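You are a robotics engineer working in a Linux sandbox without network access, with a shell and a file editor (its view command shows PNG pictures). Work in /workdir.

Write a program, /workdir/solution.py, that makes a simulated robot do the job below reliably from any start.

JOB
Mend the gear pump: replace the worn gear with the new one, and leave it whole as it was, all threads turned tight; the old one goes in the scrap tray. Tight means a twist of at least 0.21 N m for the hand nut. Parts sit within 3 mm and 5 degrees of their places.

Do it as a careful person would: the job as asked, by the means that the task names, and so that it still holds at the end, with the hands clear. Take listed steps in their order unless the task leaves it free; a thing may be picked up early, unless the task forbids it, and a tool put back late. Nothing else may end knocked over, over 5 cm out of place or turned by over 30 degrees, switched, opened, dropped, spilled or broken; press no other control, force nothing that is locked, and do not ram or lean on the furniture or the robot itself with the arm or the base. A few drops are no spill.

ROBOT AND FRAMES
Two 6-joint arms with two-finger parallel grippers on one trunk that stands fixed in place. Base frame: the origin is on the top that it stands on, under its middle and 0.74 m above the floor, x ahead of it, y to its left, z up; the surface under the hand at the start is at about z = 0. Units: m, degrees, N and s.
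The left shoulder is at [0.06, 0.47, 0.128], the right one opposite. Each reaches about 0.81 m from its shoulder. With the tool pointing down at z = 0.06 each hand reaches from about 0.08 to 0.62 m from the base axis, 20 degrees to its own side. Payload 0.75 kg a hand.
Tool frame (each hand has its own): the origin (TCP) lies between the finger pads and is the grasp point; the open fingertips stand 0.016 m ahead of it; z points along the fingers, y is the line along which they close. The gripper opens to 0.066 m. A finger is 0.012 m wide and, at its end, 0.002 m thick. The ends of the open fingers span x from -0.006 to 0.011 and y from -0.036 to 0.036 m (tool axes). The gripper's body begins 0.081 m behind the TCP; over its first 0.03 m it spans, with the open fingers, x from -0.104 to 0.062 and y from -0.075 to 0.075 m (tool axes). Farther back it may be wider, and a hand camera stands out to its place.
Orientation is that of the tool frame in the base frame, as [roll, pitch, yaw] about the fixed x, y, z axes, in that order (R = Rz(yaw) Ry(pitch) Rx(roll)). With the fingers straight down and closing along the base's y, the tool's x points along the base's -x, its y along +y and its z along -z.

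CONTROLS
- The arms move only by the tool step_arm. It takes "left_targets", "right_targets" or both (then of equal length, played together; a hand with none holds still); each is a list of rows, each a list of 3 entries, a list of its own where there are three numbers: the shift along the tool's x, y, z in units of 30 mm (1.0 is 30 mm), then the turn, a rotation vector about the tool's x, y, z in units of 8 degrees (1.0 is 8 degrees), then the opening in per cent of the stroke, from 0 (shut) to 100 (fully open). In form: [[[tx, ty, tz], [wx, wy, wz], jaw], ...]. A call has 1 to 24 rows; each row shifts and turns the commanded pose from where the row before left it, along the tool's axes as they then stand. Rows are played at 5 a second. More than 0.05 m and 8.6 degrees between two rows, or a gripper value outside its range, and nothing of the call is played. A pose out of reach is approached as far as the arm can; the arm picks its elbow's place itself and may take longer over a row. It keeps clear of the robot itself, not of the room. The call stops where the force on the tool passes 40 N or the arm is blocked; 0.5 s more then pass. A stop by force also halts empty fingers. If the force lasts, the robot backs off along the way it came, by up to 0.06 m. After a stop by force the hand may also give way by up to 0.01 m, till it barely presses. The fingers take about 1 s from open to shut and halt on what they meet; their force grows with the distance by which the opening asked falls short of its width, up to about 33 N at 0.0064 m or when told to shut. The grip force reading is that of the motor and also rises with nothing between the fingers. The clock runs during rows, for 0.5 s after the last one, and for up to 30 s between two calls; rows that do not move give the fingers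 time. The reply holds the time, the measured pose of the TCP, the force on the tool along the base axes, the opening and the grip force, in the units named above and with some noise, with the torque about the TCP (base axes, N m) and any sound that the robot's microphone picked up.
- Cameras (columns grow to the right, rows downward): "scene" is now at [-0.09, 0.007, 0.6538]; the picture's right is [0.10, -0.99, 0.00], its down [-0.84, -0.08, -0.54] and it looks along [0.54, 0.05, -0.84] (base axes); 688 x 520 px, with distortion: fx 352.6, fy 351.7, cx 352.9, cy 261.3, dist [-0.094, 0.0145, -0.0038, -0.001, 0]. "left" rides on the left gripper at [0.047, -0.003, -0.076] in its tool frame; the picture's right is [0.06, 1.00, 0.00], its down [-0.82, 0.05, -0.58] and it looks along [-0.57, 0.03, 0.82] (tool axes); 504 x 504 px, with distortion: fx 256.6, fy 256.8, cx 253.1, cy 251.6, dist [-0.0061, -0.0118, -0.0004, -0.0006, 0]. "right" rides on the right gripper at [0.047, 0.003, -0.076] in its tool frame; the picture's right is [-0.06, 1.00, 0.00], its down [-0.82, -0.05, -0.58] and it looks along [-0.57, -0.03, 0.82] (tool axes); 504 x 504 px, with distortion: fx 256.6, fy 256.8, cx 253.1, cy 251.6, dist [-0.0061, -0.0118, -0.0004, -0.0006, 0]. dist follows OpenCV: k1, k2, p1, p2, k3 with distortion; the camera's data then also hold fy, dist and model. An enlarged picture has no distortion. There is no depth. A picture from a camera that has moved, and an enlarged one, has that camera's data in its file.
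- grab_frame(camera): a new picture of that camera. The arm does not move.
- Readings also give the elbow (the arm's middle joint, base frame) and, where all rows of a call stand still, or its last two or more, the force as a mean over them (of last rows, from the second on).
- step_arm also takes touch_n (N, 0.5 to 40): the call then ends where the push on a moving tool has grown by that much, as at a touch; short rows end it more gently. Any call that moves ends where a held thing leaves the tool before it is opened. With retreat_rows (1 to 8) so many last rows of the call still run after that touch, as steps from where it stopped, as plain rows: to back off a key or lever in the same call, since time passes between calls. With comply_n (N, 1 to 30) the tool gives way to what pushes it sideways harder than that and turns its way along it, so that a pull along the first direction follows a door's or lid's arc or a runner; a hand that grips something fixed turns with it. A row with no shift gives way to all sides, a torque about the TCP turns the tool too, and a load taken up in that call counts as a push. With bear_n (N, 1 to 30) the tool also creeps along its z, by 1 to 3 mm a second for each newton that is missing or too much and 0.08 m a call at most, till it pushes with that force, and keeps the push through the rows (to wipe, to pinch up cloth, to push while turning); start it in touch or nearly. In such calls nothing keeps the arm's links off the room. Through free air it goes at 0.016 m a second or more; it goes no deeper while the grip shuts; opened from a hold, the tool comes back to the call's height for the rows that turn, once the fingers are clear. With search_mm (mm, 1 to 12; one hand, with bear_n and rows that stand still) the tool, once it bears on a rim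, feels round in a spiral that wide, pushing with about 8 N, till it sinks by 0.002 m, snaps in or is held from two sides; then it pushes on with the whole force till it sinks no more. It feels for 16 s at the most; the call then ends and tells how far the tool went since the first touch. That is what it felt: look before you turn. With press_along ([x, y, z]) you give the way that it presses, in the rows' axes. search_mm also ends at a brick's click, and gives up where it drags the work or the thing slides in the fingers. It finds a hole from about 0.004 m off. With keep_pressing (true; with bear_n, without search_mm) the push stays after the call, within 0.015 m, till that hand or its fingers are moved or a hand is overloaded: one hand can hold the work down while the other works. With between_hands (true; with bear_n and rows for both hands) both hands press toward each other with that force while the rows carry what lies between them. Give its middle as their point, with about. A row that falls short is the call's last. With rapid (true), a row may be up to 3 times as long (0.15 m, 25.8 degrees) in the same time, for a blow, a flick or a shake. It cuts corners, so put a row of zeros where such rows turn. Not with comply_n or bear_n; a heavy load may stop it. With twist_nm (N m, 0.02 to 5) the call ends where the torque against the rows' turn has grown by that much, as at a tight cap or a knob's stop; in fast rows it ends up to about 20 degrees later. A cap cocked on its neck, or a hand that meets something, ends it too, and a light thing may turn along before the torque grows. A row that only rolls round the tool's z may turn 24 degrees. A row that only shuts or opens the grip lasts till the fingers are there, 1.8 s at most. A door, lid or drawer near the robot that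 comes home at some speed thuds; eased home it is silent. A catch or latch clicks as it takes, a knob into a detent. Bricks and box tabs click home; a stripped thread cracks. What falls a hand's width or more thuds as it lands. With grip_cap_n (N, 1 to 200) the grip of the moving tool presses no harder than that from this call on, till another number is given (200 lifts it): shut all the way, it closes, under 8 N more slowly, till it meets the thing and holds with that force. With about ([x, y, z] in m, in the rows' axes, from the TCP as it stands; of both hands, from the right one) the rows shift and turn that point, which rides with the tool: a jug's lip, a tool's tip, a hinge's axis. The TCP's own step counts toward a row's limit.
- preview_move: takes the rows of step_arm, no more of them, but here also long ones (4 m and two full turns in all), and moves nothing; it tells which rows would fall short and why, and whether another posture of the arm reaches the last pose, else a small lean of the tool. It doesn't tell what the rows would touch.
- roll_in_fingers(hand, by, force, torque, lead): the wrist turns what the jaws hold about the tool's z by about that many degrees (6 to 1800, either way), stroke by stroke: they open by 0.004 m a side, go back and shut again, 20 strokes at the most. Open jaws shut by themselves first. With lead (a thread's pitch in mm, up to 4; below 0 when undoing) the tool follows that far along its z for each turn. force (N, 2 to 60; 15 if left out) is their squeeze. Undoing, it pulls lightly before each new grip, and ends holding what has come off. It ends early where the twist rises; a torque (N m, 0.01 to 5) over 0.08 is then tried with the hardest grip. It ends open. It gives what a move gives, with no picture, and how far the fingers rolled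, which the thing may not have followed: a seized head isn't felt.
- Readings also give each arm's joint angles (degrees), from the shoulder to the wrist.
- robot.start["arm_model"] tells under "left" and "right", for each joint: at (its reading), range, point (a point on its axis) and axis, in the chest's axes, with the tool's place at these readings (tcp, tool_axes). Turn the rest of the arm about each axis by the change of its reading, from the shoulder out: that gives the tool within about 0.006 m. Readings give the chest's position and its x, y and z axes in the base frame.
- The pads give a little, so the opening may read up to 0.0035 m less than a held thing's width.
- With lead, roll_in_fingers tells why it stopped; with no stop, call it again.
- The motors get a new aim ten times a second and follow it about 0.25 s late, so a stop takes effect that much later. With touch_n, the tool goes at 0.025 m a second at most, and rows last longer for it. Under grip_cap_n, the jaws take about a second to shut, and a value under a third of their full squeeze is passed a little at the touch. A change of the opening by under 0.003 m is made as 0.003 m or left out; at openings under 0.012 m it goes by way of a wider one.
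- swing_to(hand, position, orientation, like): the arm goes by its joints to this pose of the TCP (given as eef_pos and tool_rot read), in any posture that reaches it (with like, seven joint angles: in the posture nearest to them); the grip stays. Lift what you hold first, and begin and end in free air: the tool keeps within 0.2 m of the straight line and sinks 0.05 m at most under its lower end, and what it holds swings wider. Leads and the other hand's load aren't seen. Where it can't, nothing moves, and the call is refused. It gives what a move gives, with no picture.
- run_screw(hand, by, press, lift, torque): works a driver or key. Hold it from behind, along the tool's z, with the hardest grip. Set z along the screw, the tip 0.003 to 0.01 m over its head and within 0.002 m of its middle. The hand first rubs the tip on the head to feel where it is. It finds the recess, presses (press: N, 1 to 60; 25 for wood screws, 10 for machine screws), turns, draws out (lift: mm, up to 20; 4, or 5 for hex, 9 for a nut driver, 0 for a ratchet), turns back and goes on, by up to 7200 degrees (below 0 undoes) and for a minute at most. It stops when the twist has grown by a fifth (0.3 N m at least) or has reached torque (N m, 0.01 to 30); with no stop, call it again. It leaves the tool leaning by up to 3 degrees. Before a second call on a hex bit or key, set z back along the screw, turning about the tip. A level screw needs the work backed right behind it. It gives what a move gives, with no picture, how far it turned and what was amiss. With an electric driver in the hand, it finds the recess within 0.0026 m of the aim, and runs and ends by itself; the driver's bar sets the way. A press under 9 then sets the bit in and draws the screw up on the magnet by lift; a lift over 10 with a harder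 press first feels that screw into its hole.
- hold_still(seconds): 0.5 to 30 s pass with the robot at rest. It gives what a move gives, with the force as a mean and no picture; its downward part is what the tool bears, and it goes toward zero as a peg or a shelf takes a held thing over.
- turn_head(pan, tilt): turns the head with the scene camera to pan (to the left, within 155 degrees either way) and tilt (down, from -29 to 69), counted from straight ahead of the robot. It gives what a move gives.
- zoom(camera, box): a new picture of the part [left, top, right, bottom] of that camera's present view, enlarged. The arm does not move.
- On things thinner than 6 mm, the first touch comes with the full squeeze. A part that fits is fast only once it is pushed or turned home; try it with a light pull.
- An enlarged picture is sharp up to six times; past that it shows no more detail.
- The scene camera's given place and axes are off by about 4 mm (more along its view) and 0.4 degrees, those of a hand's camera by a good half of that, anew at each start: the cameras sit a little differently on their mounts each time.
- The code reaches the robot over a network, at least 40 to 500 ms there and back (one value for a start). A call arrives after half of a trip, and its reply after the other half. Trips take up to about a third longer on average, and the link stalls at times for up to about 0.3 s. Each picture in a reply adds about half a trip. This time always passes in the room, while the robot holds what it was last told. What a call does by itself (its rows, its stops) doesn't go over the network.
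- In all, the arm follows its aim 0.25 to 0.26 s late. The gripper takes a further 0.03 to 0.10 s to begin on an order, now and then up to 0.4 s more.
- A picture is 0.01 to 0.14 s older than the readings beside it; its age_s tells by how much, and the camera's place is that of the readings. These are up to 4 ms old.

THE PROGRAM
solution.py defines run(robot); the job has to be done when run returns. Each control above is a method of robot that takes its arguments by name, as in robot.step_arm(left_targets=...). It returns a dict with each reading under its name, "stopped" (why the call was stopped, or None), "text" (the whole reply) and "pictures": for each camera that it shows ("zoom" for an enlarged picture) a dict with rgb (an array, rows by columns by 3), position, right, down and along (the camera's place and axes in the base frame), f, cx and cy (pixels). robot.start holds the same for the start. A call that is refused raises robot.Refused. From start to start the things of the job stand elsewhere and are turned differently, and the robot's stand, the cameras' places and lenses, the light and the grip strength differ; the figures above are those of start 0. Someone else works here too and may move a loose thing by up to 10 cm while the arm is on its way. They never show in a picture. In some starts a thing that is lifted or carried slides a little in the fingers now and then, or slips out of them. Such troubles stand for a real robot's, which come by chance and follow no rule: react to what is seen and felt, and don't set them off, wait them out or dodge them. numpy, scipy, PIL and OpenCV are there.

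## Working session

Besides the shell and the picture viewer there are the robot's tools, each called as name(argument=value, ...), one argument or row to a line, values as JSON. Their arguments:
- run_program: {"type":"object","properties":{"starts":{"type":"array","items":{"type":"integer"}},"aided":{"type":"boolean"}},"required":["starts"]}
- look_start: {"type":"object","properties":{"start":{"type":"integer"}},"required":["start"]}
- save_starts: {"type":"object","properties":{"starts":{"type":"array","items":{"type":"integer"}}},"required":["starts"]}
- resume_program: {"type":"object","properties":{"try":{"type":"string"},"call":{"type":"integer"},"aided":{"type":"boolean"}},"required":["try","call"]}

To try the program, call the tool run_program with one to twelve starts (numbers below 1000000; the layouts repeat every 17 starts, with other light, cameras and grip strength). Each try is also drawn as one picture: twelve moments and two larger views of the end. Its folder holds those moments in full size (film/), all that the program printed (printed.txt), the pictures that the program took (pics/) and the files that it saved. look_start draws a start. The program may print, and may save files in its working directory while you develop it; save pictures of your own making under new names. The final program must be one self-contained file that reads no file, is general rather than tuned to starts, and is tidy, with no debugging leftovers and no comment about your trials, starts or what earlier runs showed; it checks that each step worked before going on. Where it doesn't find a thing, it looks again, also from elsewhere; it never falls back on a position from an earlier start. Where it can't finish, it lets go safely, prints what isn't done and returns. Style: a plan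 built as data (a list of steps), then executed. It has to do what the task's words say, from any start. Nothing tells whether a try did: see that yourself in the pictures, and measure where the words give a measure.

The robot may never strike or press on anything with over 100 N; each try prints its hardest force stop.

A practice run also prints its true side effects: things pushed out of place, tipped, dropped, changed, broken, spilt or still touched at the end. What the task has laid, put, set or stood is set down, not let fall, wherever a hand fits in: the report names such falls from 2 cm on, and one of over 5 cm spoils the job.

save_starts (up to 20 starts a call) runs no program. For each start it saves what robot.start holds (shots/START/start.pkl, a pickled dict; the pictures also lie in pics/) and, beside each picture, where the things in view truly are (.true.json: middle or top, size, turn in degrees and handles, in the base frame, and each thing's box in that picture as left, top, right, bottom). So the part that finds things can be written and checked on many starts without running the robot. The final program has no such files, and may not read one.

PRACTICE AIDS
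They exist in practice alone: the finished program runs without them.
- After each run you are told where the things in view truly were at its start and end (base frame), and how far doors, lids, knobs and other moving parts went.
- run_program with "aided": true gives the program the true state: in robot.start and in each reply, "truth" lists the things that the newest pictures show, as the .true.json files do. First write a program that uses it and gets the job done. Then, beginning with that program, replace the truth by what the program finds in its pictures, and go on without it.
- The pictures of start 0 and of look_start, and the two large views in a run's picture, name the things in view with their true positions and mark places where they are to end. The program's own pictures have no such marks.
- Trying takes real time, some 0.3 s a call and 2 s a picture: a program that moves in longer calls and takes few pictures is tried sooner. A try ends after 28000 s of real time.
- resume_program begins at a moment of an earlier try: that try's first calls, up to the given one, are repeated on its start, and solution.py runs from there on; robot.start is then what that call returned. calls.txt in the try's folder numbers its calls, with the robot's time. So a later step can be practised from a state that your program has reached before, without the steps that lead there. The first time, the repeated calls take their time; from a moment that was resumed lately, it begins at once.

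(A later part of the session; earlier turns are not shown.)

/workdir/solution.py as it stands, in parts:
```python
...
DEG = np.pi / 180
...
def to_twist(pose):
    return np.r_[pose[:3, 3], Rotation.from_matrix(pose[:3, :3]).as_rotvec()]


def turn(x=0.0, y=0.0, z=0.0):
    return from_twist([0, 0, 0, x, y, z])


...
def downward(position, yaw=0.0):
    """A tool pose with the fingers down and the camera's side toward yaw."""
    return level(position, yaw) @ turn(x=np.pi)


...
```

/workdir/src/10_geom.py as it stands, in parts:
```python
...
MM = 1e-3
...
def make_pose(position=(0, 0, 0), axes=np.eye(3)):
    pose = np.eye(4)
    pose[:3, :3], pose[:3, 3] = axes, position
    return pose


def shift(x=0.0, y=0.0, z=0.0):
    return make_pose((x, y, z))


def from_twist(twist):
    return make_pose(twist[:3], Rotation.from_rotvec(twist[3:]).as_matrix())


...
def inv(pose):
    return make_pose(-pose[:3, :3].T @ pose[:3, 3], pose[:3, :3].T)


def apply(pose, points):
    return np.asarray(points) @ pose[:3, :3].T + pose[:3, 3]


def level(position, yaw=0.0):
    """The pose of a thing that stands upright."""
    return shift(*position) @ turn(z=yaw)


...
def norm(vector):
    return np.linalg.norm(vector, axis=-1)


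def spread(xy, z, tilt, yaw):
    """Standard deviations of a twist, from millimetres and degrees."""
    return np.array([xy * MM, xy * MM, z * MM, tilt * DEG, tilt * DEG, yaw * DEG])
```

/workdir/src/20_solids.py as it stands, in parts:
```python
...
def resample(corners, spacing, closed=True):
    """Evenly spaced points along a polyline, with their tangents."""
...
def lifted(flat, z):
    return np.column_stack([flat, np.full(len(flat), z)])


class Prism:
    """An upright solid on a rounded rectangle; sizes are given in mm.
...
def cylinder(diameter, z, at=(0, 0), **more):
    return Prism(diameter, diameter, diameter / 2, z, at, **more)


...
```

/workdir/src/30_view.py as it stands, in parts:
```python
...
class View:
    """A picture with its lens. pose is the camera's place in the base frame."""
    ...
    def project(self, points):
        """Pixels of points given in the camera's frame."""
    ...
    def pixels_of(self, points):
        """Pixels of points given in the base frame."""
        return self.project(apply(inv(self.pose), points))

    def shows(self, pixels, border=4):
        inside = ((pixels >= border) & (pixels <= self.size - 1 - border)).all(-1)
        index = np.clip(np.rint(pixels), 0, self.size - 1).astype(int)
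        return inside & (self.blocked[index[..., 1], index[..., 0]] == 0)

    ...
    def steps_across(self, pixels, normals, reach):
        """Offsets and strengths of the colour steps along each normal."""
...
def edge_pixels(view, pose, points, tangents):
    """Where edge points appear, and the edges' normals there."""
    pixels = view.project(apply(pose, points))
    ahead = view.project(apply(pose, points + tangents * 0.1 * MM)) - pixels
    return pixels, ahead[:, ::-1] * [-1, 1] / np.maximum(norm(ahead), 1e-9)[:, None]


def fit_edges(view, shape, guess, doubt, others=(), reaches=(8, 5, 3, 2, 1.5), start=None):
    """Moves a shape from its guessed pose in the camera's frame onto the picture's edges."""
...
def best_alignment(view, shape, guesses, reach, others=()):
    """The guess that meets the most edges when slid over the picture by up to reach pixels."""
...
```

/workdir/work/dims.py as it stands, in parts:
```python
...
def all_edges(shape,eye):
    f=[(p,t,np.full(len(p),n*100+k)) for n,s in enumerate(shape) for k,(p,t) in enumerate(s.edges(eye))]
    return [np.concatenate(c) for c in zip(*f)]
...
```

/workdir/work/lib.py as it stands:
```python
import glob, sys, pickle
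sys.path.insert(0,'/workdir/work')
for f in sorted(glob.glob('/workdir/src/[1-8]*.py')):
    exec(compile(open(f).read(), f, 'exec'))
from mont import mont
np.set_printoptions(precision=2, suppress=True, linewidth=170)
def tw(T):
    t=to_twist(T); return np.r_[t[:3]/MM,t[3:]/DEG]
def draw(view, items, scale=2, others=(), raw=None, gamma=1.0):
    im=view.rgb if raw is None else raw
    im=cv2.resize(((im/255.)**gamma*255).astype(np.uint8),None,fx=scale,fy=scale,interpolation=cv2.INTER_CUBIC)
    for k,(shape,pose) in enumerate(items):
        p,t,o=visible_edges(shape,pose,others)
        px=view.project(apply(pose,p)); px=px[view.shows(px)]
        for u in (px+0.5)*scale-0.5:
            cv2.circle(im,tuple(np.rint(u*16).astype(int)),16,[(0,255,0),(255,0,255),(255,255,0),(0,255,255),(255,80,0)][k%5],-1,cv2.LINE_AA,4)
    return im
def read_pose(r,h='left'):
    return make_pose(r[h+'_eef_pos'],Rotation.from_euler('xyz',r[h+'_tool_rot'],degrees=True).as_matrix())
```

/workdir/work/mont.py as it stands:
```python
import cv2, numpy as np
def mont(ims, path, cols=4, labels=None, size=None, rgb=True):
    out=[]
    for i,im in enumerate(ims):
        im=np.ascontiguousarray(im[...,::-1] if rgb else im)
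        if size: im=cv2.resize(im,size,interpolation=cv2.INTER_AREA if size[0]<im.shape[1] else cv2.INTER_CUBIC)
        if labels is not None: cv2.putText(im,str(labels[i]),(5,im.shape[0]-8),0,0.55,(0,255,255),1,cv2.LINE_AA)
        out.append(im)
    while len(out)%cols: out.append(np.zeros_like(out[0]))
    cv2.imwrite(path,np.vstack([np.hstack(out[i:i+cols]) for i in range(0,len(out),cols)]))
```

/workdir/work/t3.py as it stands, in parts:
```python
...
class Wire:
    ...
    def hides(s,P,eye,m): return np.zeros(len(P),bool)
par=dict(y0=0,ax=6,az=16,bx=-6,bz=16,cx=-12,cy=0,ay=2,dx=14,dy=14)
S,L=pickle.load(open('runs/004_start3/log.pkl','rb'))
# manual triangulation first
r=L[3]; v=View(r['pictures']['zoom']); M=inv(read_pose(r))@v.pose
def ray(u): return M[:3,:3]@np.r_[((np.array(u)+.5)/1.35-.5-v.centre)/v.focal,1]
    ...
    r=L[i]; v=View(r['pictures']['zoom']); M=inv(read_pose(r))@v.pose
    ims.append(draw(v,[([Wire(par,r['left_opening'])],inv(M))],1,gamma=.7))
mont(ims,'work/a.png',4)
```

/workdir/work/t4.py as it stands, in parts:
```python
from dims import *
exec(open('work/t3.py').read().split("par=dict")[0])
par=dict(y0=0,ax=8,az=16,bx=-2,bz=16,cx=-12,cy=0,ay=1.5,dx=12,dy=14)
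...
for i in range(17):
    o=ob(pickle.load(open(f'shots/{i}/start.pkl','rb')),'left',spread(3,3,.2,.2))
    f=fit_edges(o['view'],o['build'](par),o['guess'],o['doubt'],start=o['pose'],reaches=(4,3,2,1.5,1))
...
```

View /workdir/work/a.png

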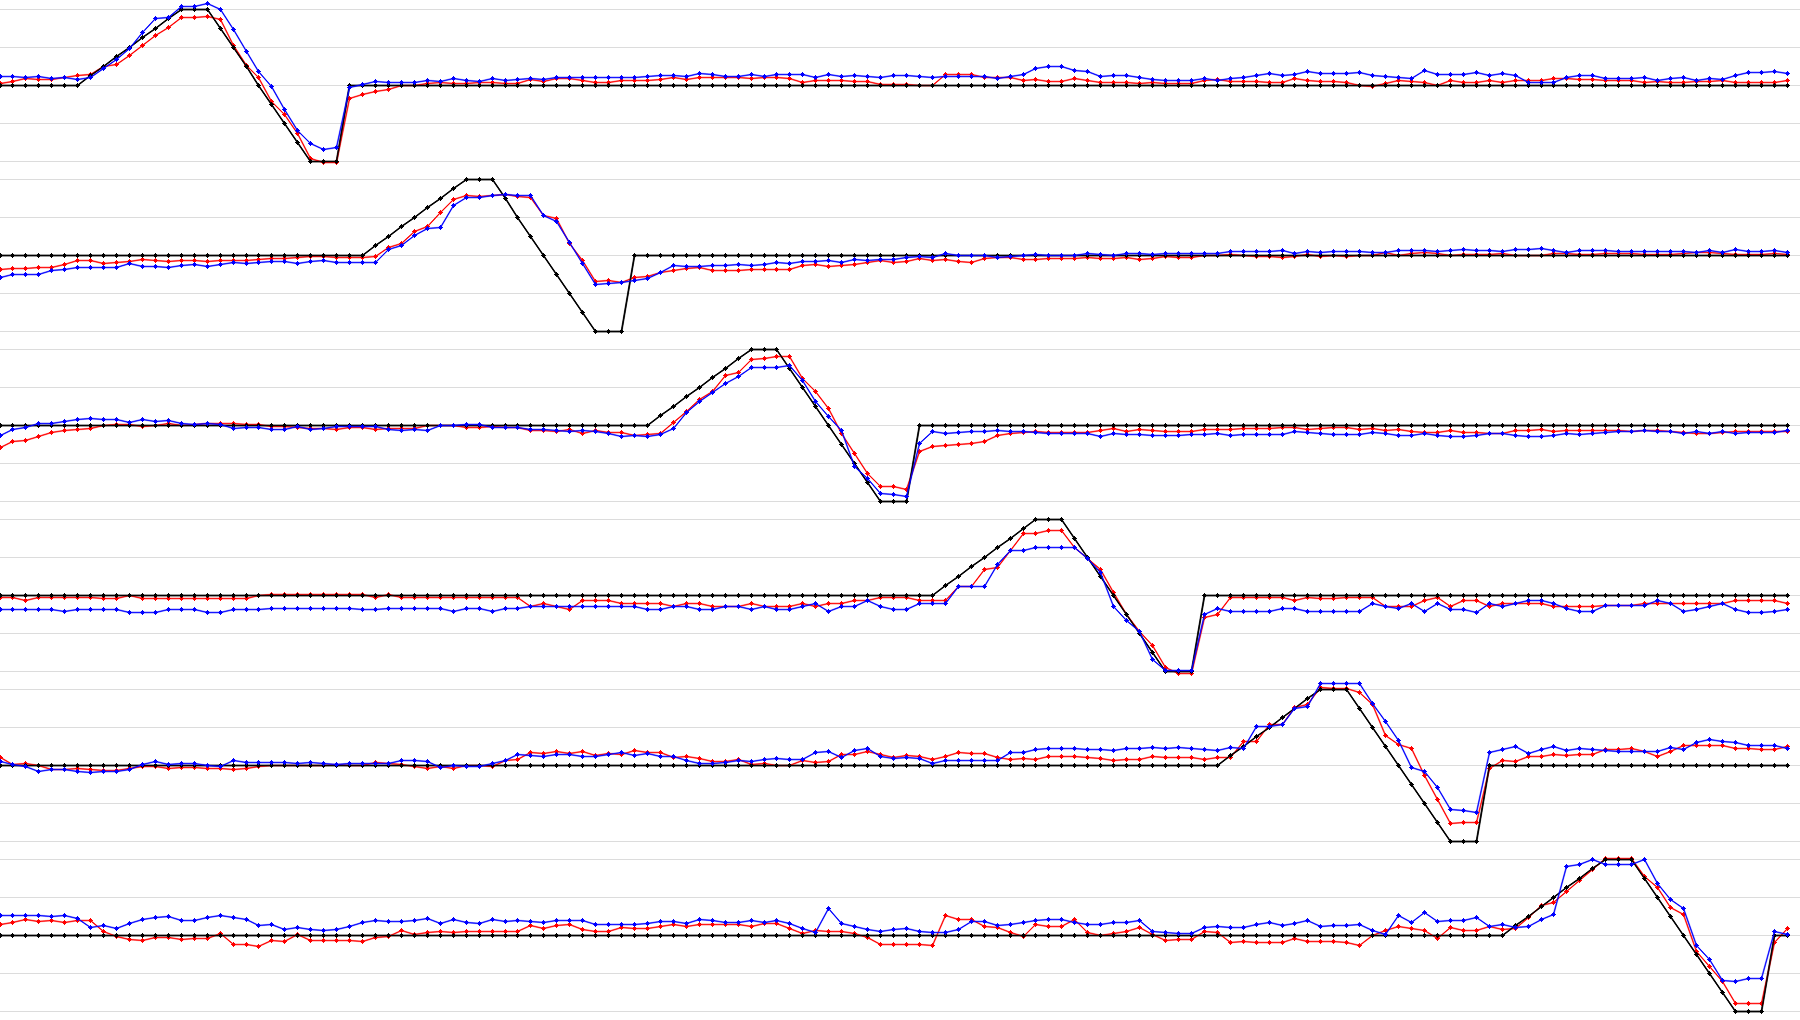

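```bash
cd /workdir
cat > work/t7.py <<'EOF'
from dims import *
from scipy.optimize import least_squares
exec(open('work/t3.py').read().split("par=dict")[0])
par={'y0': 0.1, 'ax': 8.0, 'az': 16.0, 'bx': -1.4, 'bz': 16.09, 'cx': -17.96, 'cy': 4.66, 'ay': 4.26, 'dx': 13.76, 'dy': 14.0}
S,L=pickle.load(open('runs/004_start3/log.pkl','rb'))
L0=pickle.load(open('runs/003_start0/log.pkl','rb'))
def ob(r,key):
    v=View(r['pictures'][key]); M=inv(read_pose(r))@v.pose; op=r['left_opening']
    if op>.0657: op=.066
    sh=[Wire(par,op)]
    a=best_alignment(v,sh,[shift(z=z*MM)@inv(M) for z in range(-8,9,2)],40)
    f=fit_edges(v,sh,inv(M),spread(3,3,.2,.2),start=a,reaches=(4,3,2,1.5,1))
    P,T,o=all_edges(sh,None); px,nr=edge_pixels(v,f.pose,P,T); off,st=v.steps_across(px,nr,3)
    k=st.argmax(1); d=off[np.arange(len(P)),k]; ok=(abs(d)<1.5)&(st.max(1)>5)&v.shows(px)
    u=(px+nr*d[:,None])[ok]
    n=cv2.undistortPoints(u[:,None],np.array([[v.focal[0],0,v.centre[0]],[0,v.focal[1],v.centre[1]],[0,0,1]]),v.dist)[:,0]
    return dict(rays=lifted(n,1),own=o[ok],op=op,M=M,f=v.focal[0],fit=f.pose)
groups=[[ob(pickle.load(open(f'shots/{i}/start.pkl','rb')),'left')] for i in range(17)]
groups[3]+=[ob(L[i],k) for i in range(18,23) for k in ('zoom','left')]
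groups[0]+=[ob(L0[i],'left') for i in (4,5,6,7)]
names=['y0','ax','az','bx','bz','cx','cy','ay','dx','dy']
def res(x):
    p=dict(zip(names,x)); out=[[(p['az']-p['bz'])*10,(p['ay']-1.5)*3]]
    for gi,g in enumerate(groups):
        d=x[10+6*gi:16+6*gi]; out.append(d/[2,2,2.5,.15,.15,.15]); C=inv(g[0]['M']@from_twist(d*spread(1,1,1,1)))
        for o in g:
            w=Wire(p,o['op']); N=np.array([np.cross(apply(C,l[0][0]),apply(C,l[0][-1])) for l in w.l]); N/=norm(N[:,:2])[:,None]
            out.append((N[o['own']]*o['rays']).sum(1)*o['f']/0.5)
    return np.concatenate(out)
x0=np.r_[[par[k] for k in names],np.concatenate([tw(inv(g[0]['M'])@inv(g[0]['fit'])) for g in groups])]
s=least_squares(res,x0,loss='soft_l1')
print(dict(zip(names,s.x[:10].round(2)))); print(s.x[10:].reshape(-1,6)); print(np.median(abs(s.fun))*.5)
print((groups[3][0]['M']@from_twist(s.x[28:34]*spread(1,1,1,1)))[:3,3]/MM)
Ms=[g[0]['M'] for g in groups]; print(np.mean([m[:3,3] for m in Ms],0)/MM, Rotation.from_matrix([m[:3,:3] for m in Ms]).mean().as_euler('xyz',degrees=True))
# nominal mount from the yaw sweep
def r2(x):
    o=[]
    for r in L[:17]:
        C=read_pose(r)@make_pose(x[:3]*MM,Rotation.from_euler('xyz',x[3:6],degrees=True).as_matrix()); G=View(r['pictures']['left']).pose
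        o.append(np.r_[(G[:3,3]-C[:3,3])/MM,tw(G@inv(C))[3:]]-x[6:])
    return (np.array(o)/[.2,.2,.2,.05,.05,.05]).ravel()
s=least_squares(r2,np.r_[47,-3,-76,-35,0,86.5,np.zeros(6)],loss='soft_l1'); print(s.x, np.median(abs(s.fun)))
EOF
python3 work/t7.py
```

```text
{'y0': np.float64(-0.07), 'ax': np.float64(8.94), 'az': np.float64(15.33), 'bx': np.float64(-1.06), 'bz': np.float64(15.39), 'cx': np.float64(-17.44), 'cy': np.float64(4.56), 'ay': np.float64(1.69), 'dx': np.float64(13.93), 'dy': np.float64(12.94)}
[[-2.84  0.74 -5.    0.12  0.33  0.17]
 [ 3.56 -0.3   5.41 -0.05  0.15  0.28]
 [ 1.26  1.43  1.27  0.03  0.06  0.04]
 [-0.14  1.34  1.03  0.05  0.19 -0.24]
 [-0.04 -1.71  1.58  0.1   0.18  0.05]
 [ 1.34  1.44  2.13  0.    0.13 -0.17]
 [ 1.21 -1.82 -2.62 -0.02  0.4  -0.01]
 [-0.39 -0.77 -0.95  0.01  0.24 -0.35]
 [-2.21 -1.15  4.87  0.04 -0.07 -0.02]
 [-0.56  4.96  3.23 -0.08  0.14  0.02]
 [ 0.45  0.71 -3.12 -0.1   0.34 -0.23]
 [-1.86 -1.62  2.8  -0.13  0.04  0.08]
 [-2.09 -1.71 -1.64 -0.11  0.17  0.05]
 [ 1.03  1.95 -1.74 -0.06  0.19  0.04]
 [-0.15 -0.4   0.44  0.01  0.02  0.01]
 [-0.66  0.04 -3.89 -0.08  0.25  0.33]
 [-0.   -0.61 -3.91  0.16  0.22 -0.24]]
0.09017799643155382
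[ 46.1   -2.16 -75.79]
[ 46.91  -2.96 -75.65] [-35.09   0.    86.55]
[ 47.    -2.89 -75.8  -35.09   0.    86.58  -0.77   0.61  -0.05  -0.03  -0.    -0.07] 0.37663424140440765
```

```bash
cd /workdir
cat > src/40_arm.py <<'EOF'


# ----------------------------------------------------------------------------
# The arm: its readings are corrected by what its camera sees, and its commands
# lead each joint by that joint's friction.
# ----------------------------------------------------------------------------

STROKE = 66 * MM
TIP = 15.6 * MM  # the fingertips, ahead of the TCP
JOINTS = [0, 1, 3, 4, 5, 6]


class Trouble(Exception):
    """A step did not come out as it should."""


class Arm:
    def __init__(self, robot):
        self.robot = robot
        model = robot.start['arm_model']['left']
        chest = make_pose(robot.start['chest position'], np.transpose(robot.start['chest axes']))
        self.pivots = apply(chest, model['point'])[JOINTS]
        axes = np.array(model['axis'])[JOINTS] @ chest[:3, :3].T
        self.axes = axes / norm(axes)[:, None]
        self.model_angles = np.array(model['at'])[JOINTS] * DEG
        self.ranges = np.array(model['range'])[JOINTS] * DEG
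        tool_axes = Rotation.from_matrix(np.transpose(model['tool_axes'])).as_matrix()
        self.model_pose = chest @ make_pose(model['tcp'], tool_axes)
        self.sightings = []
        self.usual_leads = np.array([[-0.25, -1.2, -0.35, -0.25, -0.45, -0.3],
                                     [0.25, 0.45, 0.3, 0.3, 0.15, 0.25]]) * DEG
        self.leads = self.usual_leads.copy()
        self.note(robot.start)
        self.command = self.reading
        self.jaw = min(self.opening, STROKE)

    def note(self, reply):
        self.reply = reply
        axes = Rotation.from_euler('xyz', reply['left_tool_rot'], degrees=True).as_matrix()
        self.reading = make_pose(reply['left_eef_pos'], axes)
        self.angles = np.array(reply['left_joint angles'])[JOINTS] * DEG
        self.opening = reply['left_opening']
        self.force = np.array(reply['left_contact_force'])

    def chain(self, angles):
        """The tool's pose at these joint angles, and the twist that each joint gives it."""
        moved, lines = np.eye(4), []
        for pivot, axis, angle in zip(self.pivots, self.axes, angles - self.model_angles):
            lines.append((apply(moved, pivot), moved[:3, :3] @ axis))
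            moved = moved @ shift(*pivot) @ turn(*axis * angle) @ shift(*-pivot)
        pose = moved @ self.model_pose
        pivots, axes = map(np.array, zip(*lines))
        pivots, axes = apply(inv(pose), pivots), axes @ pose[:3, :3]
        return pose, np.hstack([np.cross(pivots, axes), axes]).T

    def angles_for(self, reading):
        """The joint angles, near the present ones, at which the tool would read like this."""
        angles = self.angles
        goal = self.chain(angles)[0] @ inv(self.reading) @ reading
        for _ in range(25):
            pose, jacobian = self.chain(angles)
            step = np.linalg.lstsq(jacobian, to_twist(inv(pose) @ goal), rcond=1e-4)[0]
            angles = angles + step / max(1, np.abs(step).max() / 0.35)
            if np.abs(step).max() < 1e-5:
                break
        return angles

    def error_at(self, angles):
        """The twist from the read to the true tool pose in this posture, with its covariance."""
        jacobian = self.chain(angles)[1]
        information, pull = np.eye(6) / (3 * DEG) ** 2, np.zeros(6)
        apart = [norm((angles - seen[0]) * [0.6, 1, 1, 1, 1, 0.3]) for seen in self.sightings]
        for rank, index in enumerate(np.argsort(apart)[:8]):
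            _, offsets, certainty = self.sightings[index]
            drift = (0.03 * DEG + 0.01 * apart[index]) ** 2 * (1 + rank)
            weight = np.linalg.solve(np.eye(6) + certainty * drift, certainty)
            information, pull = information + weight, pull + weight @ offsets
        covariance = np.linalg.inv(information)
        return jacobian @ covariance @ pull, jacobian @ covariance @ jacobian.T

    def learn(self, reading, true_pose, information):
        """Keeps a sighting of the tool's true pose as offsets of the joints."""
        angles = self.angles_for(reading)
        jacobian = self.chain(angles)[1]
        offsets = np.linalg.solve(jacobian, to_twist(inv(reading) @ true_pose))
        self.sightings.append((angles, offsets, jacobian.T @ information @ jacobian))

    @property
    def pose(self):
        """Where the tool truly is."""
        return self.reading @ from_twist(self.error_at(self.angles)[0])

    def reading_for(self, pose):
        reading = pose
        for _ in range(2):
            reading = pose @ inv(from_twist(self.error_at(self.angles_for(reading))[0]))
        return reading

    def play(self, poses, **options):
        """Commands these poses, one per row. Tells whether all were played."""
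        for first in range(0, len(poses), 24):
            rows = []
            for pose in poses[first:first + 24]:
                step = to_twist(inv(self.command) @ pose)
                rows.append([(step[:3] / 0.03).tolist(), (step[3:] / (8 * DEG)).tolist(),
                             float(np.clip(100 * self.jaw / STROKE, 0, 100))])
                self.command = pose
            self.note(self.robot.step_arm(left_targets=rows, **options))
            if self.reply['stopped']:
                self.command = self.reading
                return False
        return True

    @staticmethod
    def line(start, end, pace):
        """Poses from start to end in a straight line, at most pace apart."""
        way, swing = end[:3, 3] - start[:3, 3], to_twist(inv(start) @ end)[3:]
        count = int(np.ceil(max(norm(way) / pace, norm(swing) / (8 * DEG), 1)))
        return [shift(*way * part) @ start @ turn(*swing * part) for part in np.arange(1, count + 1) / count]

    def move(self, pose, pace=25 * MM, free=True, **options):
        """One straight move to a true pose. In free air, what is left over refines the leads."""
        goal = self.reading_for(pose)
        angles = self.angles_for(goal)
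        urge = np.clip((angles - self.angles) / (0.1 * DEG), -1, 1)
        rest = self.leads.mean(0) - self.usual_leads.mean(0) * 0.5
        lead = rest + np.abs(urge) * (np.where(urge > 0, self.leads[1], self.leads[0]) - rest)
        start = self.reading @ from_twist(self.chain(self.angles)[1] @ lead)
        end = goal @ from_twist(self.chain(angles)[1] @ lead)
        played = self.play(self.line(self.command, start, 20 * MM) + self.line(start, end, pace), **options)
        if played and free:
            left_over = np.clip(angles - self.angles_for(goal @ inv(goal) @ self.reading), -1, 1)
            left_over = np.linalg.solve(self.chain(self.angles)[1], to_twist(inv(self.reading) @ goal))
            self.leads += 0.5 * np.clip(left_over, -0.3 * DEG, 0.3 * DEG) * np.array([1 - urge, 1 + urge]) / 2
            self.leads = np.clip(self.leads, self.usual_leads - 1.2 * DEG, self.usual_leads + 1.2 * DEG)
        return played

    def miss(self, pose):
        """How far the fingertips are from where this pose has them: sideways, up, tilted, turned."""
        off = to_twist(inv(pose @ shift(z=TIP)) @ self.pose @ shift(z=TIP))
        return np.array([norm(off[:2]), abs(off[2]), norm(off[3:5]), abs(off[5])])

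    def settle(self, pose, within=(0.4, 0.7, 0.5, 0.4), tries=12, pace=10 * MM):
        """Corrects until the tool is within so many mm and degrees of the pose."""
        for _ in range(tries):
            if (self.miss(pose) < np.multiply(within, [MM, MM, DEG, DEG])).all():
                return True
            self.move(pose, pace)
        return False

    def set_jaw(self, width, **options):
        self.jaw = width
        self.play([self.command] * 2, **options)
EOF
sed -i '/goal @ inv(goal)/d' src/40_arm.py
cat > work/dev_head.py <<'EOF'


import pickle
np.set_printoptions(precision=2, suppress=True, linewidth=170)
def tw(T):
    t=to_twist(T); return np.r_[t[:3]/MM,t[3:]/DEG]
EOF
cat > work/x1.py <<'EOF'
def run(robot):
    arm=Arm(robot); rng=np.random.default_rng(0)
    T0=downward((.26,.272,.15),np.pi/2)
    arm.move(shift(z=.08)@T0)
    for k in range(6):
        T=shift(*rng.uniform(-.02,.02,3))@T0
        print('target',k)
        for i in range(9):
            arm.move(T); print(tw(inv(T@shift(z=TIP))@arm.pose@shift(z=TIP)), end=' ' if i%3<2 else '\n')
        print('descent')
        for i in range(3):
            T=shift(z=-3*MM)@T
            arm.move(T,2*MM); print(tw(inv(T@shift(z=TIP))@arm.pose@shift(z=TIP)), end=' ' if i%3<2 else '\n')
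    print(arm.leads/DEG)
EOF
cat > mk <<'EOF'
#!/bin/bash
# mk [experiment] : build solution.py
cd /workdir
if [ -z "$1" ]; then cat src/*.py > solution.py; else cat src/[0-8]*.py work/dev_head.py work/$1.py > solution.py; fi
python3 -m py_compile solution.py && wc -l solution.py
EOF
chmod +x mk; ./mk x1
```

```text
487 solution.py
```

run_program(
  starts=[5],
  aided=true,
)

```text
start 5: the program ran to its end; ended at 99 s after 73 calls; force stops 0; side effects: none; picture: runs/006_start5/film.png
truly, at the start (base frame, m): new gear middle [0.323, 0.23, 0.025], turned 57.0 degrees; wear plate middle [0.26, 0.272, 0.052], turned -90.0 degrees; bearing plate middle [0.26, 0.272, 0.061], turned -90.0 degrees; pump cover middle [0.26, 0.272, 0.077], turned -90.0 degrees; hand nut middle [0.26, 0.318, 0.084], turned -90.0 degrees; hand nut middle [0.26, 0.226, 0.084], turned -90.0 degrees; scrap tray top [0.239, 0.055, 0.004], turned -83.0 degrees; stirrer gland middle [0.262, -0.669, 0.077], turned -90.0 degrees; stem thermometer middle [0.2, -0.669, 0.049], turned -90.0 degrees; leaflet middle [0.536, 0.34, 0.133], turned -91.0 degrees; leaflet middle [0.539, -0.308, 0.133], turned -90.0 degrees; scrap tray middle [0.239, 0.055, 0.018], turned -83.0 degrees
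truly, at the end (base frame, m): new gear middle [0.323, 0.23, 0.025], turned 57.0 degrees; wear plate middle [0.26, 0.272, 0.052], turned -90.0 degrees; bearing plate middle [0.26, 0.272, 0.061], turned -90.0 degrees; pump cover middle [0.26, 0.272, 0.077], turned -90.0 degrees; hand nut middle [0.26, 0.318, 0.084], turned -90.0 degrees; hand nut middle [0.26, 0.226, 0.084], turned -90.0 degrees; scrap tray top [0.239, 0.055, 0.004], turned -83.0 degrees; scrap tray middle [0.239, 0.055, 0.018], turned -83.0 degrees; leaflet middle [0.536, 0.34, 0.133], turned -91.0 degrees; stirrer gland middle [0.262, -0.669, 0.077], turned -90.0 degrees; stem thermometer middle [0.2, -0.669, 0.049], turned -90.0 degrees; centring ring middle [0.226, -0.052, 0.007], turned -90.0 degrees; centring ring middle [0.298, -0.052, 0.007], turned -90.0 degrees; leaflet middle [0.539, -0.308, 0.133], turned -90.0 degrees; centring ring middle [0.37, -0.052, 0.007], turned -90.0 degrees; hose nozzle middle [0.24, -0.122, 0.024], turned -90.0 degrees
0.1   0.3  -0.1 ] [ 0.04 -0.23  2.64  0.2   0.1  -0.1 ]
target 1
[-0.4   0.21  0.41  0.1   0.1  -0.1 ] [-0.39 -0.31  0.21 -0.2  -0.2  -0.1 ] [ 0.14 -0.56  0.21  0.   -0.1   0.2 ]
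[ 0.24 -0.13 -0.19 -0.1  -0.1   0.2 ] [ 0.34  0.17 -0.59 -0.1  -0.1  -0.2 ] [-0.13 -0.09  0.51  0.1   0.   -0.  ]
[-0.2  -0.06  0.41  0.    0.1  -0.  ] [-0.33 -0.19  0.21  0.1   0.   -0.  ] [-0.03  0.47  0.11 -0.1  -0.   -0.  ]
descent
[-0.4   0.24  0.61  0.    0.1  -0.  ] [ 0.27  0.54 -0.09  0.   -0.    0.  ] [-0.53  0.64  0.51  0.   -0.    0.  ]
target 2
[-0.41  1.03 -1.16  0.   -0.1   0.1 ] [ 0.02  0.93  1.54  0.   -0.    0.  ] [-0.21  0.03  0.24  0.   -0.1  -0.  ]
[ 1.07  0.06 -0.26 -0.1   0.2   0.  ] [-0.89 -0.49 -0.26  0.1  -0.4   0.  ] [ 0.02  0.49 -0.26 -0.2   0.   -0.  ]
[ 0.45 -0.07 -0.36  0.    0.1  -0.  ] [ 0.45 -0.07 -0.26  0.    0.1  -0.  ] [-0.08  0.16 -0.16 -0.1  -0.   -0.  ]
descent
[ 0.52 -0.67 -0.16  0.   -0.    0.  ] [ 0.02 -0.37 -0.06  0.   -0.    0.  ] [-0.28  0.13  0.04  0.   -0.    0.  ]
target 3
[-0.53 -1.2   0.01  0.   -0.    0.  ] [ 0.29  0.37  0.91  0.1   0.1  -0.  ] [ 0.17  0.1   0.01  0.    0.   -0.1 ]
[-0.56 -0.33 -0.39  0.1  -0.1   0.3 ] [ 0.07  0.52 -0.39 -0.1   0.   -0.2 ] [ 0.19  0.52 -0.29 -0.1   0.1  -0.2 ]
[-0.13 -0.   -0.19  0.    0.   -0.2 ] [-0.26 -0.2   0.21  0.   -0.1   0.2 ] [-0.03 -0.43 -0.09  0.1   0.    0.3 ]
descent
[-0.83  0.57  0.71  0.1  -0.   -0.1 ] [ 0.37 -0.73  1.11  0.1  -0.   -0.1 ] [ 0.52  0.04  0.01  0.2   0.2  -0.1 ]
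target 4
[ 0.1   1.13  1.69 -0.1  -0.2   0.3 ] [-0.94  0.13  0.39 -0.1  -0.    0.3 ] [ 0.46  0.28  0.19  0.1  -0.   -0.3 ]
[-0.54 -0.4   0.19  0.   -0.    0.2 ] [ 0.28 -0.35  0.39  0.2   0.1  -0.  ] [ 0.18 -0.12  0.09  0.1   0.1  -0.  ]
[-0.57  0.73 -0.21 -0.1  -0.1  -0.  ] [ 0.38 -0.62  1.09  0.1   0.1   0.1 ] [-0.37  0.2  -1.81  0.   -0.1   0.1 ]
descent
[-0.37  1.2  -0.91 -0.   -0.1  -0.2 ] [-0.02  0.16 -0.71 -0.2   0.1   0.1 ] [-0.6   0.33 -0.51 -0.1  -0.2   0.2 ]
target 5
[-1.6  -0.5   1.06 -0.1   0.1   0.2 ] [ 1.13 -0.88  0.96  0.2   0.2   0.3 ] [-1.14  1.13 -2.04 -0.2  -0.4  -0.3 ]
[-1.05  0.17 -0.14 -0.   -0.1  -0.1 ] [ 0.43 -0.23  0.16  0.    0.2  -0.1 ] [-0.13 -0.45  0.16  0.1  -0.   -0.1 ]
[-0.55 -0.23 -0.34 -0.   -0.1  -0.1 ] [-0.1  -0.65 -0.34  0.1   0.1  -0.1 ] [ 0.    0.5   0.16 -0.1   0.1   0.  ]
descent
[ 0.25  0.33  0.56 -0.2  -0.1   0.4 ] [-0.33 -0.2  -0.74 -0.1   0.   -0.1 ] [ 0.37 -0.47  0.36 -0.2   0.   -0.1 ]
[[-0.46 -1.51 -0.14  0.26  0.05 -0.7 ]
 [-0.02  0.26  0.44  0.41  0.36 -0.06]]
```

```bash
cd /workdir && head -18 $(ls -d runs/* | tail -1)/printed.txt
```

```text
target 0
[-1.83 -0.72 -1.26 -0.2  -0.5  -0.3 ] [ 0.36  0.38  0.44 -0.2   0.2   0.2 ] [ 0.76  0.45 -0.06 -0.1   0.2   0.1 ]
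[ 0.44  0.98 -0.26 -0.2   0.1  -0.1 ] [ 0.56  0.65 -0.26 -0.1   0.2  -0.1 ] [-0.62  0.78 -0.26 -0.2  -0.1   0.2 ]
[-0.52  0.55 -0.16 -0.1  -0.1  -0.  ] [-0.19  0.35 -0.06 -0.1  -0.   -0.  ] [-0.09  0.25 -0.06 -0.1   0.   -0.2 ]
descent
[-0.49 -0.21  0.64  0.5   0.    0.3 ] [ 0.69  0.95 -0.66 -0.1   0.3  -0.1 ] [ 0.04 -0.23  2.64  0.2   0.1  -0.1 ]
target 1
[-0.4   0.21  0.41  0.1   0.1  -0.1 ] [-0.39 -0.31  0.21 -0.2  -0.2  -0.1 ] [ 0.14 -0.56  0.21  0.   -0.1   0.2 ]
[ 0.24 -0.13 -0.19 -0.1  -0.1   0.2 ] [ 0.34  0.17 -0.59 -0.1  -0.1  -0.2 ] [-0.13 -0.09  0.51  0.1   0.   -0.  ]
[-0.2  -0.06  0.41  0.    0.1  -0.  ] [-0.33 -0.19  0.21  0.1   0.   -0.  ] [-0.03  0.47  0.11 -0.1  -0.   -0.  ]
descent
[-0.4   0.24  0.61  0.    0.1  -0.  ] [ 0.27  0.54 -0.09  0.   -0.    0.  ] [-0.53  0.64  0.51  0.   -0.    0.  ]
target 2
[-0.41  1.03 -1.16  0.   -0.1   0.1 ] [ 0.02  0.93  1.54  0.   -0.    0.  ] [-0.21  0.03  0.24  0.   -0.1  -0.  ]
[ 1.07  0.06 -0.26 -0.1   0.2   0.  ] [-0.89 -0.49 -0.26  0.1  -0.4   0.  ] [ 0.02  0.49 -0.26 -0.2   0.   -0.  ]
[ 0.45 -0.07 -0.36  0.    0.1  -0.  ] [ 0.45 -0.07 -0.26  0.    0.1  -0.  ] [-0.08  0.16 -0.16 -0.1  -0.   -0.  ]
descent
[ 0.52 -0.67 -0.16  0.   -0.    0.  ] [ 0.02 -0.37 -0.06  0.   -0.    0.  ] [-0.28  0.13  0.04  0.   -0.    0.  ]
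```

```bash
cd /workdir && cat > src/25_parts.py <<'EOF'


# ----------------------------------------------------------------------------
# The shapes of the things, each upright on its own origin with x along its length
# ----------------------------------------------------------------------------

STUDS = (46, -46)
POCKETS = (15, -15)
STUD_TOP = 94.3 * MM
PUMP = ([Prism(159.6, 89.8, 1, (0, 7.4)),
         Prism(115.8, 57.5, 10.2, (7.4, 47.9), spacing=1.5),
         Prism(25, 92, 1, (16, 40), shows='')]
        + [cylinder(6, (10.3, 11.35), (x, y)) for x in (70, -70) for y in (35, -35)]
        + [cylinder(8, (48, 93), (x, 0), shows='') for x in STUDS]
        + [cylinder(6, (93, 94.3), (x, 0)) for x in STUDS])
STUD_HOLES = [(x, 9.5) for x in STUDS]
SHAFT_HOLES = [(x, 12) for x in POCKETS]
WEAR_PLATE = [Prism(113.5, 47.5, 10, (0, 8), holes=STUD_HOLES + SHAFT_HOLES, spacing=1.5)]
BEARING_PLATE = [Prism(113.5, 50.5, 10, (0, 10), holes=STUD_HOLES + SHAFT_HOLES, spacing=1.5)]
COVER = [Prism(113.5, 53.5, 10, (0, 9), holes=STUD_HOLES, spacing=1.5), Prism(42, 22, 3, (9, 21), shows='')]
NUT = [cylinder(28.8, (0, 17.2), spacing=1.2)]


class Fingers:
    """The outline of the fingers as the hand's camera sees it, in the tool's frame."""

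    INNER_ROOT, TIP_BACK, TIP_FRONT = (-17.44, 4.56, -30), (-1.06, 0, 15.37), (8.94, 0, 15.33)
    TIP_OUTER, OUTER_ROOT = (8.94, 1.69, 15.33), (13.93, 12.94, -10)
    SHADOW = [(-28.3, 7.6, -60), TIP_BACK, TIP_FRONT, TIP_OUTER, (15.9, 17.4, -20),
              (15.9, 90, -20), (-28.3, 90, -60)]

    def __init__(self, opening):
        self.half = opening / 2 - 0.07 * MM

    def place(self, corners, side):
        return (np.array(corners) * MM + [0, self.half, 0]) * [1, side, 1]

    def edges(self, eye):
        lines = [(self.INNER_ROOT, self.TIP_BACK), (self.TIP_BACK, self.TIP_FRONT),
                 (self.TIP_OUTER, self.OUTER_ROOT)]
        return [resample(self.place(line, side), MM, closed=False) for line in lines for side in (1, -1)]

    def hides(self, points, eye, margin):
        return np.zeros(len(points), bool)
EOF
cat > src/50_eye.py <<'EOF'


# ----------------------------------------------------------------------------
# The hand's camera
# ----------------------------------------------------------------------------

def adjoint(pose):
    """Carries twists from a frame with this pose into the frame that the pose is given in."""
    axes = pose[:3, :3]
    return np.block([[axes, np.cross(pose[:3, 3], axes.T).T], [np.zeros((3, 3)), axes]])


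def box_around(view, points, margin, least):
    """A box with the picture's proportions that holds these points of the base frame."""
    pixels = np.clip(view.pixels_of(points), 0, view.size)
    low, high = pixels.min(0) - margin, pixels.max(0) + margin
    size = view.size * np.clip(((high - low) / view.size).max(), least, 0.98)
    corner = np.clip((low + high - size) / 2, 0, view.size - size)
    return [int(value) for value in np.r_[corner, corner + size]]


def corners_of(shape, pose):
    return apply(pose, np.vstack([lifted(s.rim[0], z) for s in shape for z in (s.bottom, s.top)]))


class HandCamera:
    DESIGN_PLACE = np.array([47.0, -2.9, -75.8]) * MM

    def __init__(self, robot, arm):
        self.robot, self.arm = robot, arm
        self.lens = View(robot.start['pictures']['left'])
        self.mount = make_pose(self.DESIGN_PLACE, (inv(arm.reading) @ self.lens.pose)[:3, :3])
        self.stated_mount = self.mount
        self.stated_error = (self.lens.pose - arm.reading @ self.mount)[:3, 3]

    def look(self, at=None):
        """A picture, enlarged on these points of the base frame if any are given."""
        if at is None:
            view = View(self.robot.grab_frame(camera='left')['pictures']['left'])
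        else:
            self.lens.pose = self.arm.pose @ self.mount
            box = box_around(self.lens, at, 14, 0.25)
            view = View(self.robot.zoom(camera='left', box=box)['pictures']['zoom'])
        self.arm.reading = shift(*-self.stated_error) @ view.pose @ inv(self.stated_mount)
        view.pose = self.arm.pose @ self.mount
        fingers = Fingers(self.arm.opening)
        for side in (1, -1):
            outline = resample(fingers.place(fingers.SHADOW, side), MM)[0]
            cv2.fillPoly(view.blocked, [np.rint(view.project(apply(inv(self.mount), outline))).astype(np.int32)], 1)
        view.blocked = cv2.dilate(view.blocked, np.ones((9, 9)))
        return view

    def calibrate(self):
        """Finds the camera's true place on the hand from the outline of the open fingers."""
        fingers = [Fingers(self.arm.opening)]
        ends = np.vstack([points for points, _ in fingers[0].edges(None)])
        view = self.look(apply(self.arm.pose, np.vstack([ends * 1.2, ends + [0.01, 0, 0]])))
        view.blocked[:] = 0
        guess = inv(self.stated_mount)
        start = best_alignment(view, fingers, [shift(z=z * MM) @ guess for z in range(-10, 11, 2)], 45)
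        fit = fit_edges(view, fingers, guess, spread(3, 3, 0.15, 0.15), reaches=(5, 3, 2, 1.5, 1), start=start)
        if fit.support > 0.85:
            self.mount = inv(fit.pose)
        return fit.support > 0.85

    def take_bearings(self, view, pump_pose, others):
        """Corrects the arm's readings by where the pump appears in this picture."""
        guess = inv(view.pose) @ pump_pose
        into_pump = adjoint(inv(pump_pose) @ self.arm.pose)
        doubt = 4 * self.arm.error_at(self.arm.angles)[1] + np.diag(spread(0.5, 0.5, 0.15, 0.15) ** 2)
        hiding = [(shape, inv(view.pose) @ pose) for shape, pose in others]
        fit = fit_edges(view, PUMP, guess, into_pump @ doubt @ into_pump.T, hiding)
        if fit.support > 0.6 and fit.count > 50:
            self.adopt(view, pump_pose, fit)
        return fit

    def adopt(self, view, pump_pose, fit):
        view.pose = pump_pose @ inv(fit.pose)
        tool = view.pose @ inv(self.mount)
        into_pump = adjoint(inv(pump_pose) @ tool)
        self.arm.learn(self.arm.reading, tool, into_pump.T @ fit.information @ into_pump / 4)
EOF
cat > work/dev_head.py <<'EOF'


import pickle, os
np.set_printoptions(precision=2, suppress=True, linewidth=170)
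def tw(T):
    t=to_twist(T); return np.r_[t[:3]/MM,t[3:]/DEG]
LOG=[]
def keep(tag,view,**k):
    d=dict(view.__dict__); d['rgb']=np.rint(view.rgb).astype(np.uint8); LOG.append(dict(tag=tag,view=d,**k))
def dump(): pickle.dump(LOG,open('log.pkl','wb'))
def truth(r,*names):
    for t in r.get('truth',[]):
        if any(n in t['name'] for n in names) and 'centre' in t: print('   TRUTH',t['name'],t['centre'],t['yaw'],t['tilt'],t['foot_top_z'],t['size'])
def brief(r):
    print('   ',' | '.join(l for l in r['text'].split('\n') if not l.startswith(('right','chest','head','left_elbow','left joints'))))
EOF
cat >> work/lib.py <<'EOF'
def load(d):
    L=pickle.load(open(d+'/log.pkl','rb'))
    for e in L:
        if 'view' in e:
            v=View.__new__(View); v.__dict__.update(e['view']); v.rgb=v.rgb.astype(np.float32); e['view']=v
    return L
def last(k=-1): return sorted(glob.glob('/workdir/runs/*'))[k]
EOF
cat > work/x2.py <<'EOF'
def setup(robot):
    arm=Arm(robot); eye=HandCamera(robot,arm)
    c=[t for t in robot.start['truth'] if t['name']=='pump cover'][0]['centre']
    P=level((c[0],c[1],0),np.pi/2)
    whole=PUMP+[Prism(113.5,53.5,10,(66,75)),Prism(113.5,48,10,(48,66),shows=''),Prism(42,22,3,(75,87),shows='')]+[cylinder(28.8,(75,92.3),(x,0)) for x in STUDS]
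    arm.move(P@downward((0,0,.2),np.pi/2)); arm.settle(P@downward((0,0,.16),np.pi/2),(3,3,2,2))
    print('calib',eye.calibrate(),eye.mount[:3,3]/MM)
    v=eye.look(); g=inv(v.pose)@P
    a=best_alignment(v,whole,[g@turn(z=a*DEG) for a in (-6,-3,0,3,6)],45)
    f=fit_edges(v,whole,g,spread(20,20,5,5),start=a,reaches=(8,8,5,5,3,2,1.5)); print('first',f.support,tw(inv(g)@f.pose))
    eye.adopt(v,P,f)
    return arm,eye,P
def run(robot):
  try:
    arm,eye,P=setup(robot); sv=View(robot.start['pictures']['scene'])
    def side(tag):
        r=robot.zoom(camera='scene',box=box_around(sv,apply(arm.pose,[[0,0,.02]]),10,1/6)); keep(tag,View(r['pictures']['zoom'])); truth(r,'nut')
    parts={'wear':(WEAR_PLATE,P@shift(z=.048)),'bearing':(BEARING_PLATE,P@shift(z=.056)),'cover':(COVER,P@shift(z=.066)),'n1':(NUT,P@shift(.046,0,.075)),'n2':(NUT,P@shift(-.046,0,.075))}
    def bear(tag):
        v=eye.look(corners_of(PUMP,P)); b=v.pose
        f=eye.take_bearings(v,P,list(parts.values())); print('bear',tag,round(f.support,2),f.count,tw(eye.mount@inv(b)@v.pose@inv(eye.mount))); keep(tag,v); return v
    bear('a')
    G=P@downward((.046,0,.080+TIP),0)
    arm.move(shift(z=.05)@G); bear('b'); arm.move(shift(z=.02)@G); bear('c')
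    print(arm.settle(G)); bear('d'); print(arm.settle(G)); side('pre')
    arm.set_jaw(0,grip_cap_n=20); brief(arm.reply); bear('grip'); side('grip')
    for k in range(5):
        r=robot.roll_in_fingers(hand='left',by=-360,force=30,lead=-1.5); arm.note(r); brief(r); side('roll%d'%k); bear('roll')
        if arm.opening<.031: break
  finally: dump()
EOF
./mk x2
```

```text
637 solution.py
```

run_program(
  starts=[3],
  aided=true,
)

```text
start 3: the program ran to its end; ended at 71 s after 22 calls; force stops 0; side effects: pump nut0 is still touched; picture: runs/007_start3/film.png
truly, at the start (base frame, m): new gear middle [0.355, 0.317, 0.025], turned 89.0 degrees; wear plate middle [0.26, 0.272, 0.052], turned -90.0 degrees; bearing plate middle [0.26, 0.272, 0.061], turned -90.0 degrees; pump cover middle [0.26, 0.272, 0.077], turned -90.0 degrees; hand nut middle [0.26, 0.318, 0.084], turned -90.0 degrees; hand nut middle [0.26, 0.226, 0.084], turned -90.0 degrees; scrap tray top [0.357, 0.085, 0.004], turned -101.0 degrees; stirrer gland middle [0.262, -0.669, 0.077], turned -90.0 degrees; stem thermometer middle [0.2, -0.669, 0.049], turned -90.0 degrees; leaflet middle [0.539, -0.308, 0.133], turned -90.0 degrees; leaflet middle [0.556, 0.274, 0.133], turned -93.0 degrees
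truly, at the end (base frame, m): new gear middle [0.355, 0.317, 0.025], turned 89.0 degrees; wear plate middle [0.26, 0.272, 0.052], turned -90.0 degrees; bearing plate middle [0.26, 0.272, 0.061], turned -90.0 degrees; pump cover middle [0.259, 0.272, 0.077], turned -89.0 degrees; hand nut middle [0.26, 0.318, 0.084], turned 160.0 degrees; hand nut middle [0.26, 0.226, 0.084], turned -89.0 degrees; scrap tray top [0.357, 0.085, 0.004], turned -101.0 degrees; scrap tray middle [0.357, 0.085, 0.018], turned -101.0 degrees; leaflet middle [0.556, 0.274, 0.133], turned -93.0 degrees; stirrer gland middle [0.262, -0.669, 0.077], turned -90.0 degrees; stem thermometer middle [0.2, -0.669, 0.049], turned -90.0 degrees; leaflet middle [0.539, -0.308, 0.133], turned -90.0 degrees; centring ring middle [0.226, -0.052, 0.007], turned -90.0 degrees; centring ring middle [0.298, -0.052, 0.007], turned -90.0 degrees; centring ring middle [0.37, -0.052, 0.007], turned -90.0 degrees; vent plug middle [0.315, -0.118, 0.024], turned -90.0 degrees
calib True [ 46.19  -2.16 -75.77]
first 0.9260869565217391 [-8.06 -4.79 -0.7  -2.19  0.89 -0.7 ]
bear a 0.99 243 [ 0.17 -0.22  0.01  0.05  0.11  0.01]
bear b 0.94 275 [-0.72  0.15  0.88  0.37 -0.09 -0.04]
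bear c 0.91 231 [-0.1   0.25 -0.16  0.04  0.05  0.07]
True
bear d 0.88 200 [-0.27  0.12 -0.22  0.04  0.01  0.07]
True
   TRUTH hand nut [0.26, 0.318, 0.084] -90.0 0 [0.075, 0.092] [0.03, 0.03, 0.017]
   TRUTH hand nut [0.26, 0.226, 0.084] -90.0 0 [0.075, 0.092] [0.03, 0.03, 0.017]
    t: 19.5 | left_eef_pos: [0.2592, 0.3139, 0.0957] | left_tool_rot: [177.6, 0.8, 88.9] | left_contact_force: [9.1, -4.2, -1.0] | left_mean force: [7.31, -5.0, -0.27] | left_moment: [0.11, 0.54, 0.03] | left_opening: 0.029 | left_grasp_force: 18.8 | left_joint angles: [38.7, -15.3, 0.0, 132.7, -1.0, 60.3, -51.9]
bear grip 0.9 184 [ 0.02  0.03  0.09  0.05 -0.01  0.02]
   TRUTH hand nut [0.26, 0.318, 0.084] -90.0 0 [0.075, 0.092] [0.03, 0.03, 0.017]
   TRUTH hand nut [0.26, 0.226, 0.084] -90.0 0 [0.075, 0.092] [0.03, 0.03, 0.017]
    t: 70.3 | left_eef_pos: [0.2568, 0.3168, 0.0953] | left_tool_rot: [178.7, -1.9, -40.7] | left_contact_force: [-8.2, -3.8, -0.8] | left_moment: [0.17, -0.67, -0.03] | left_opening: 0.0284 | left_grasp_force: 32.5 | left_joint angles: [36.7, -15.6, 0.0, 133.0, 1.7, 60.7, 175.1] | fingers rolled: -253.0 | strokes: 6 | stopped: the arm has no room for the strokes
   TRUTH hand nut [0.26, 0.318, 0.084] 160.0 0 [0.076, 0.093] [0.03, 0.03, 0.017]
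   TRUTH hand nut [0.26, 0.226, 0.084] -89.0 0 [0.075, 0.092] [0.03, 0.03, 0.017]
bear roll 0.9 131 [ 0.06  0.17  0.57  0.13 -0.12 -0.03]
```

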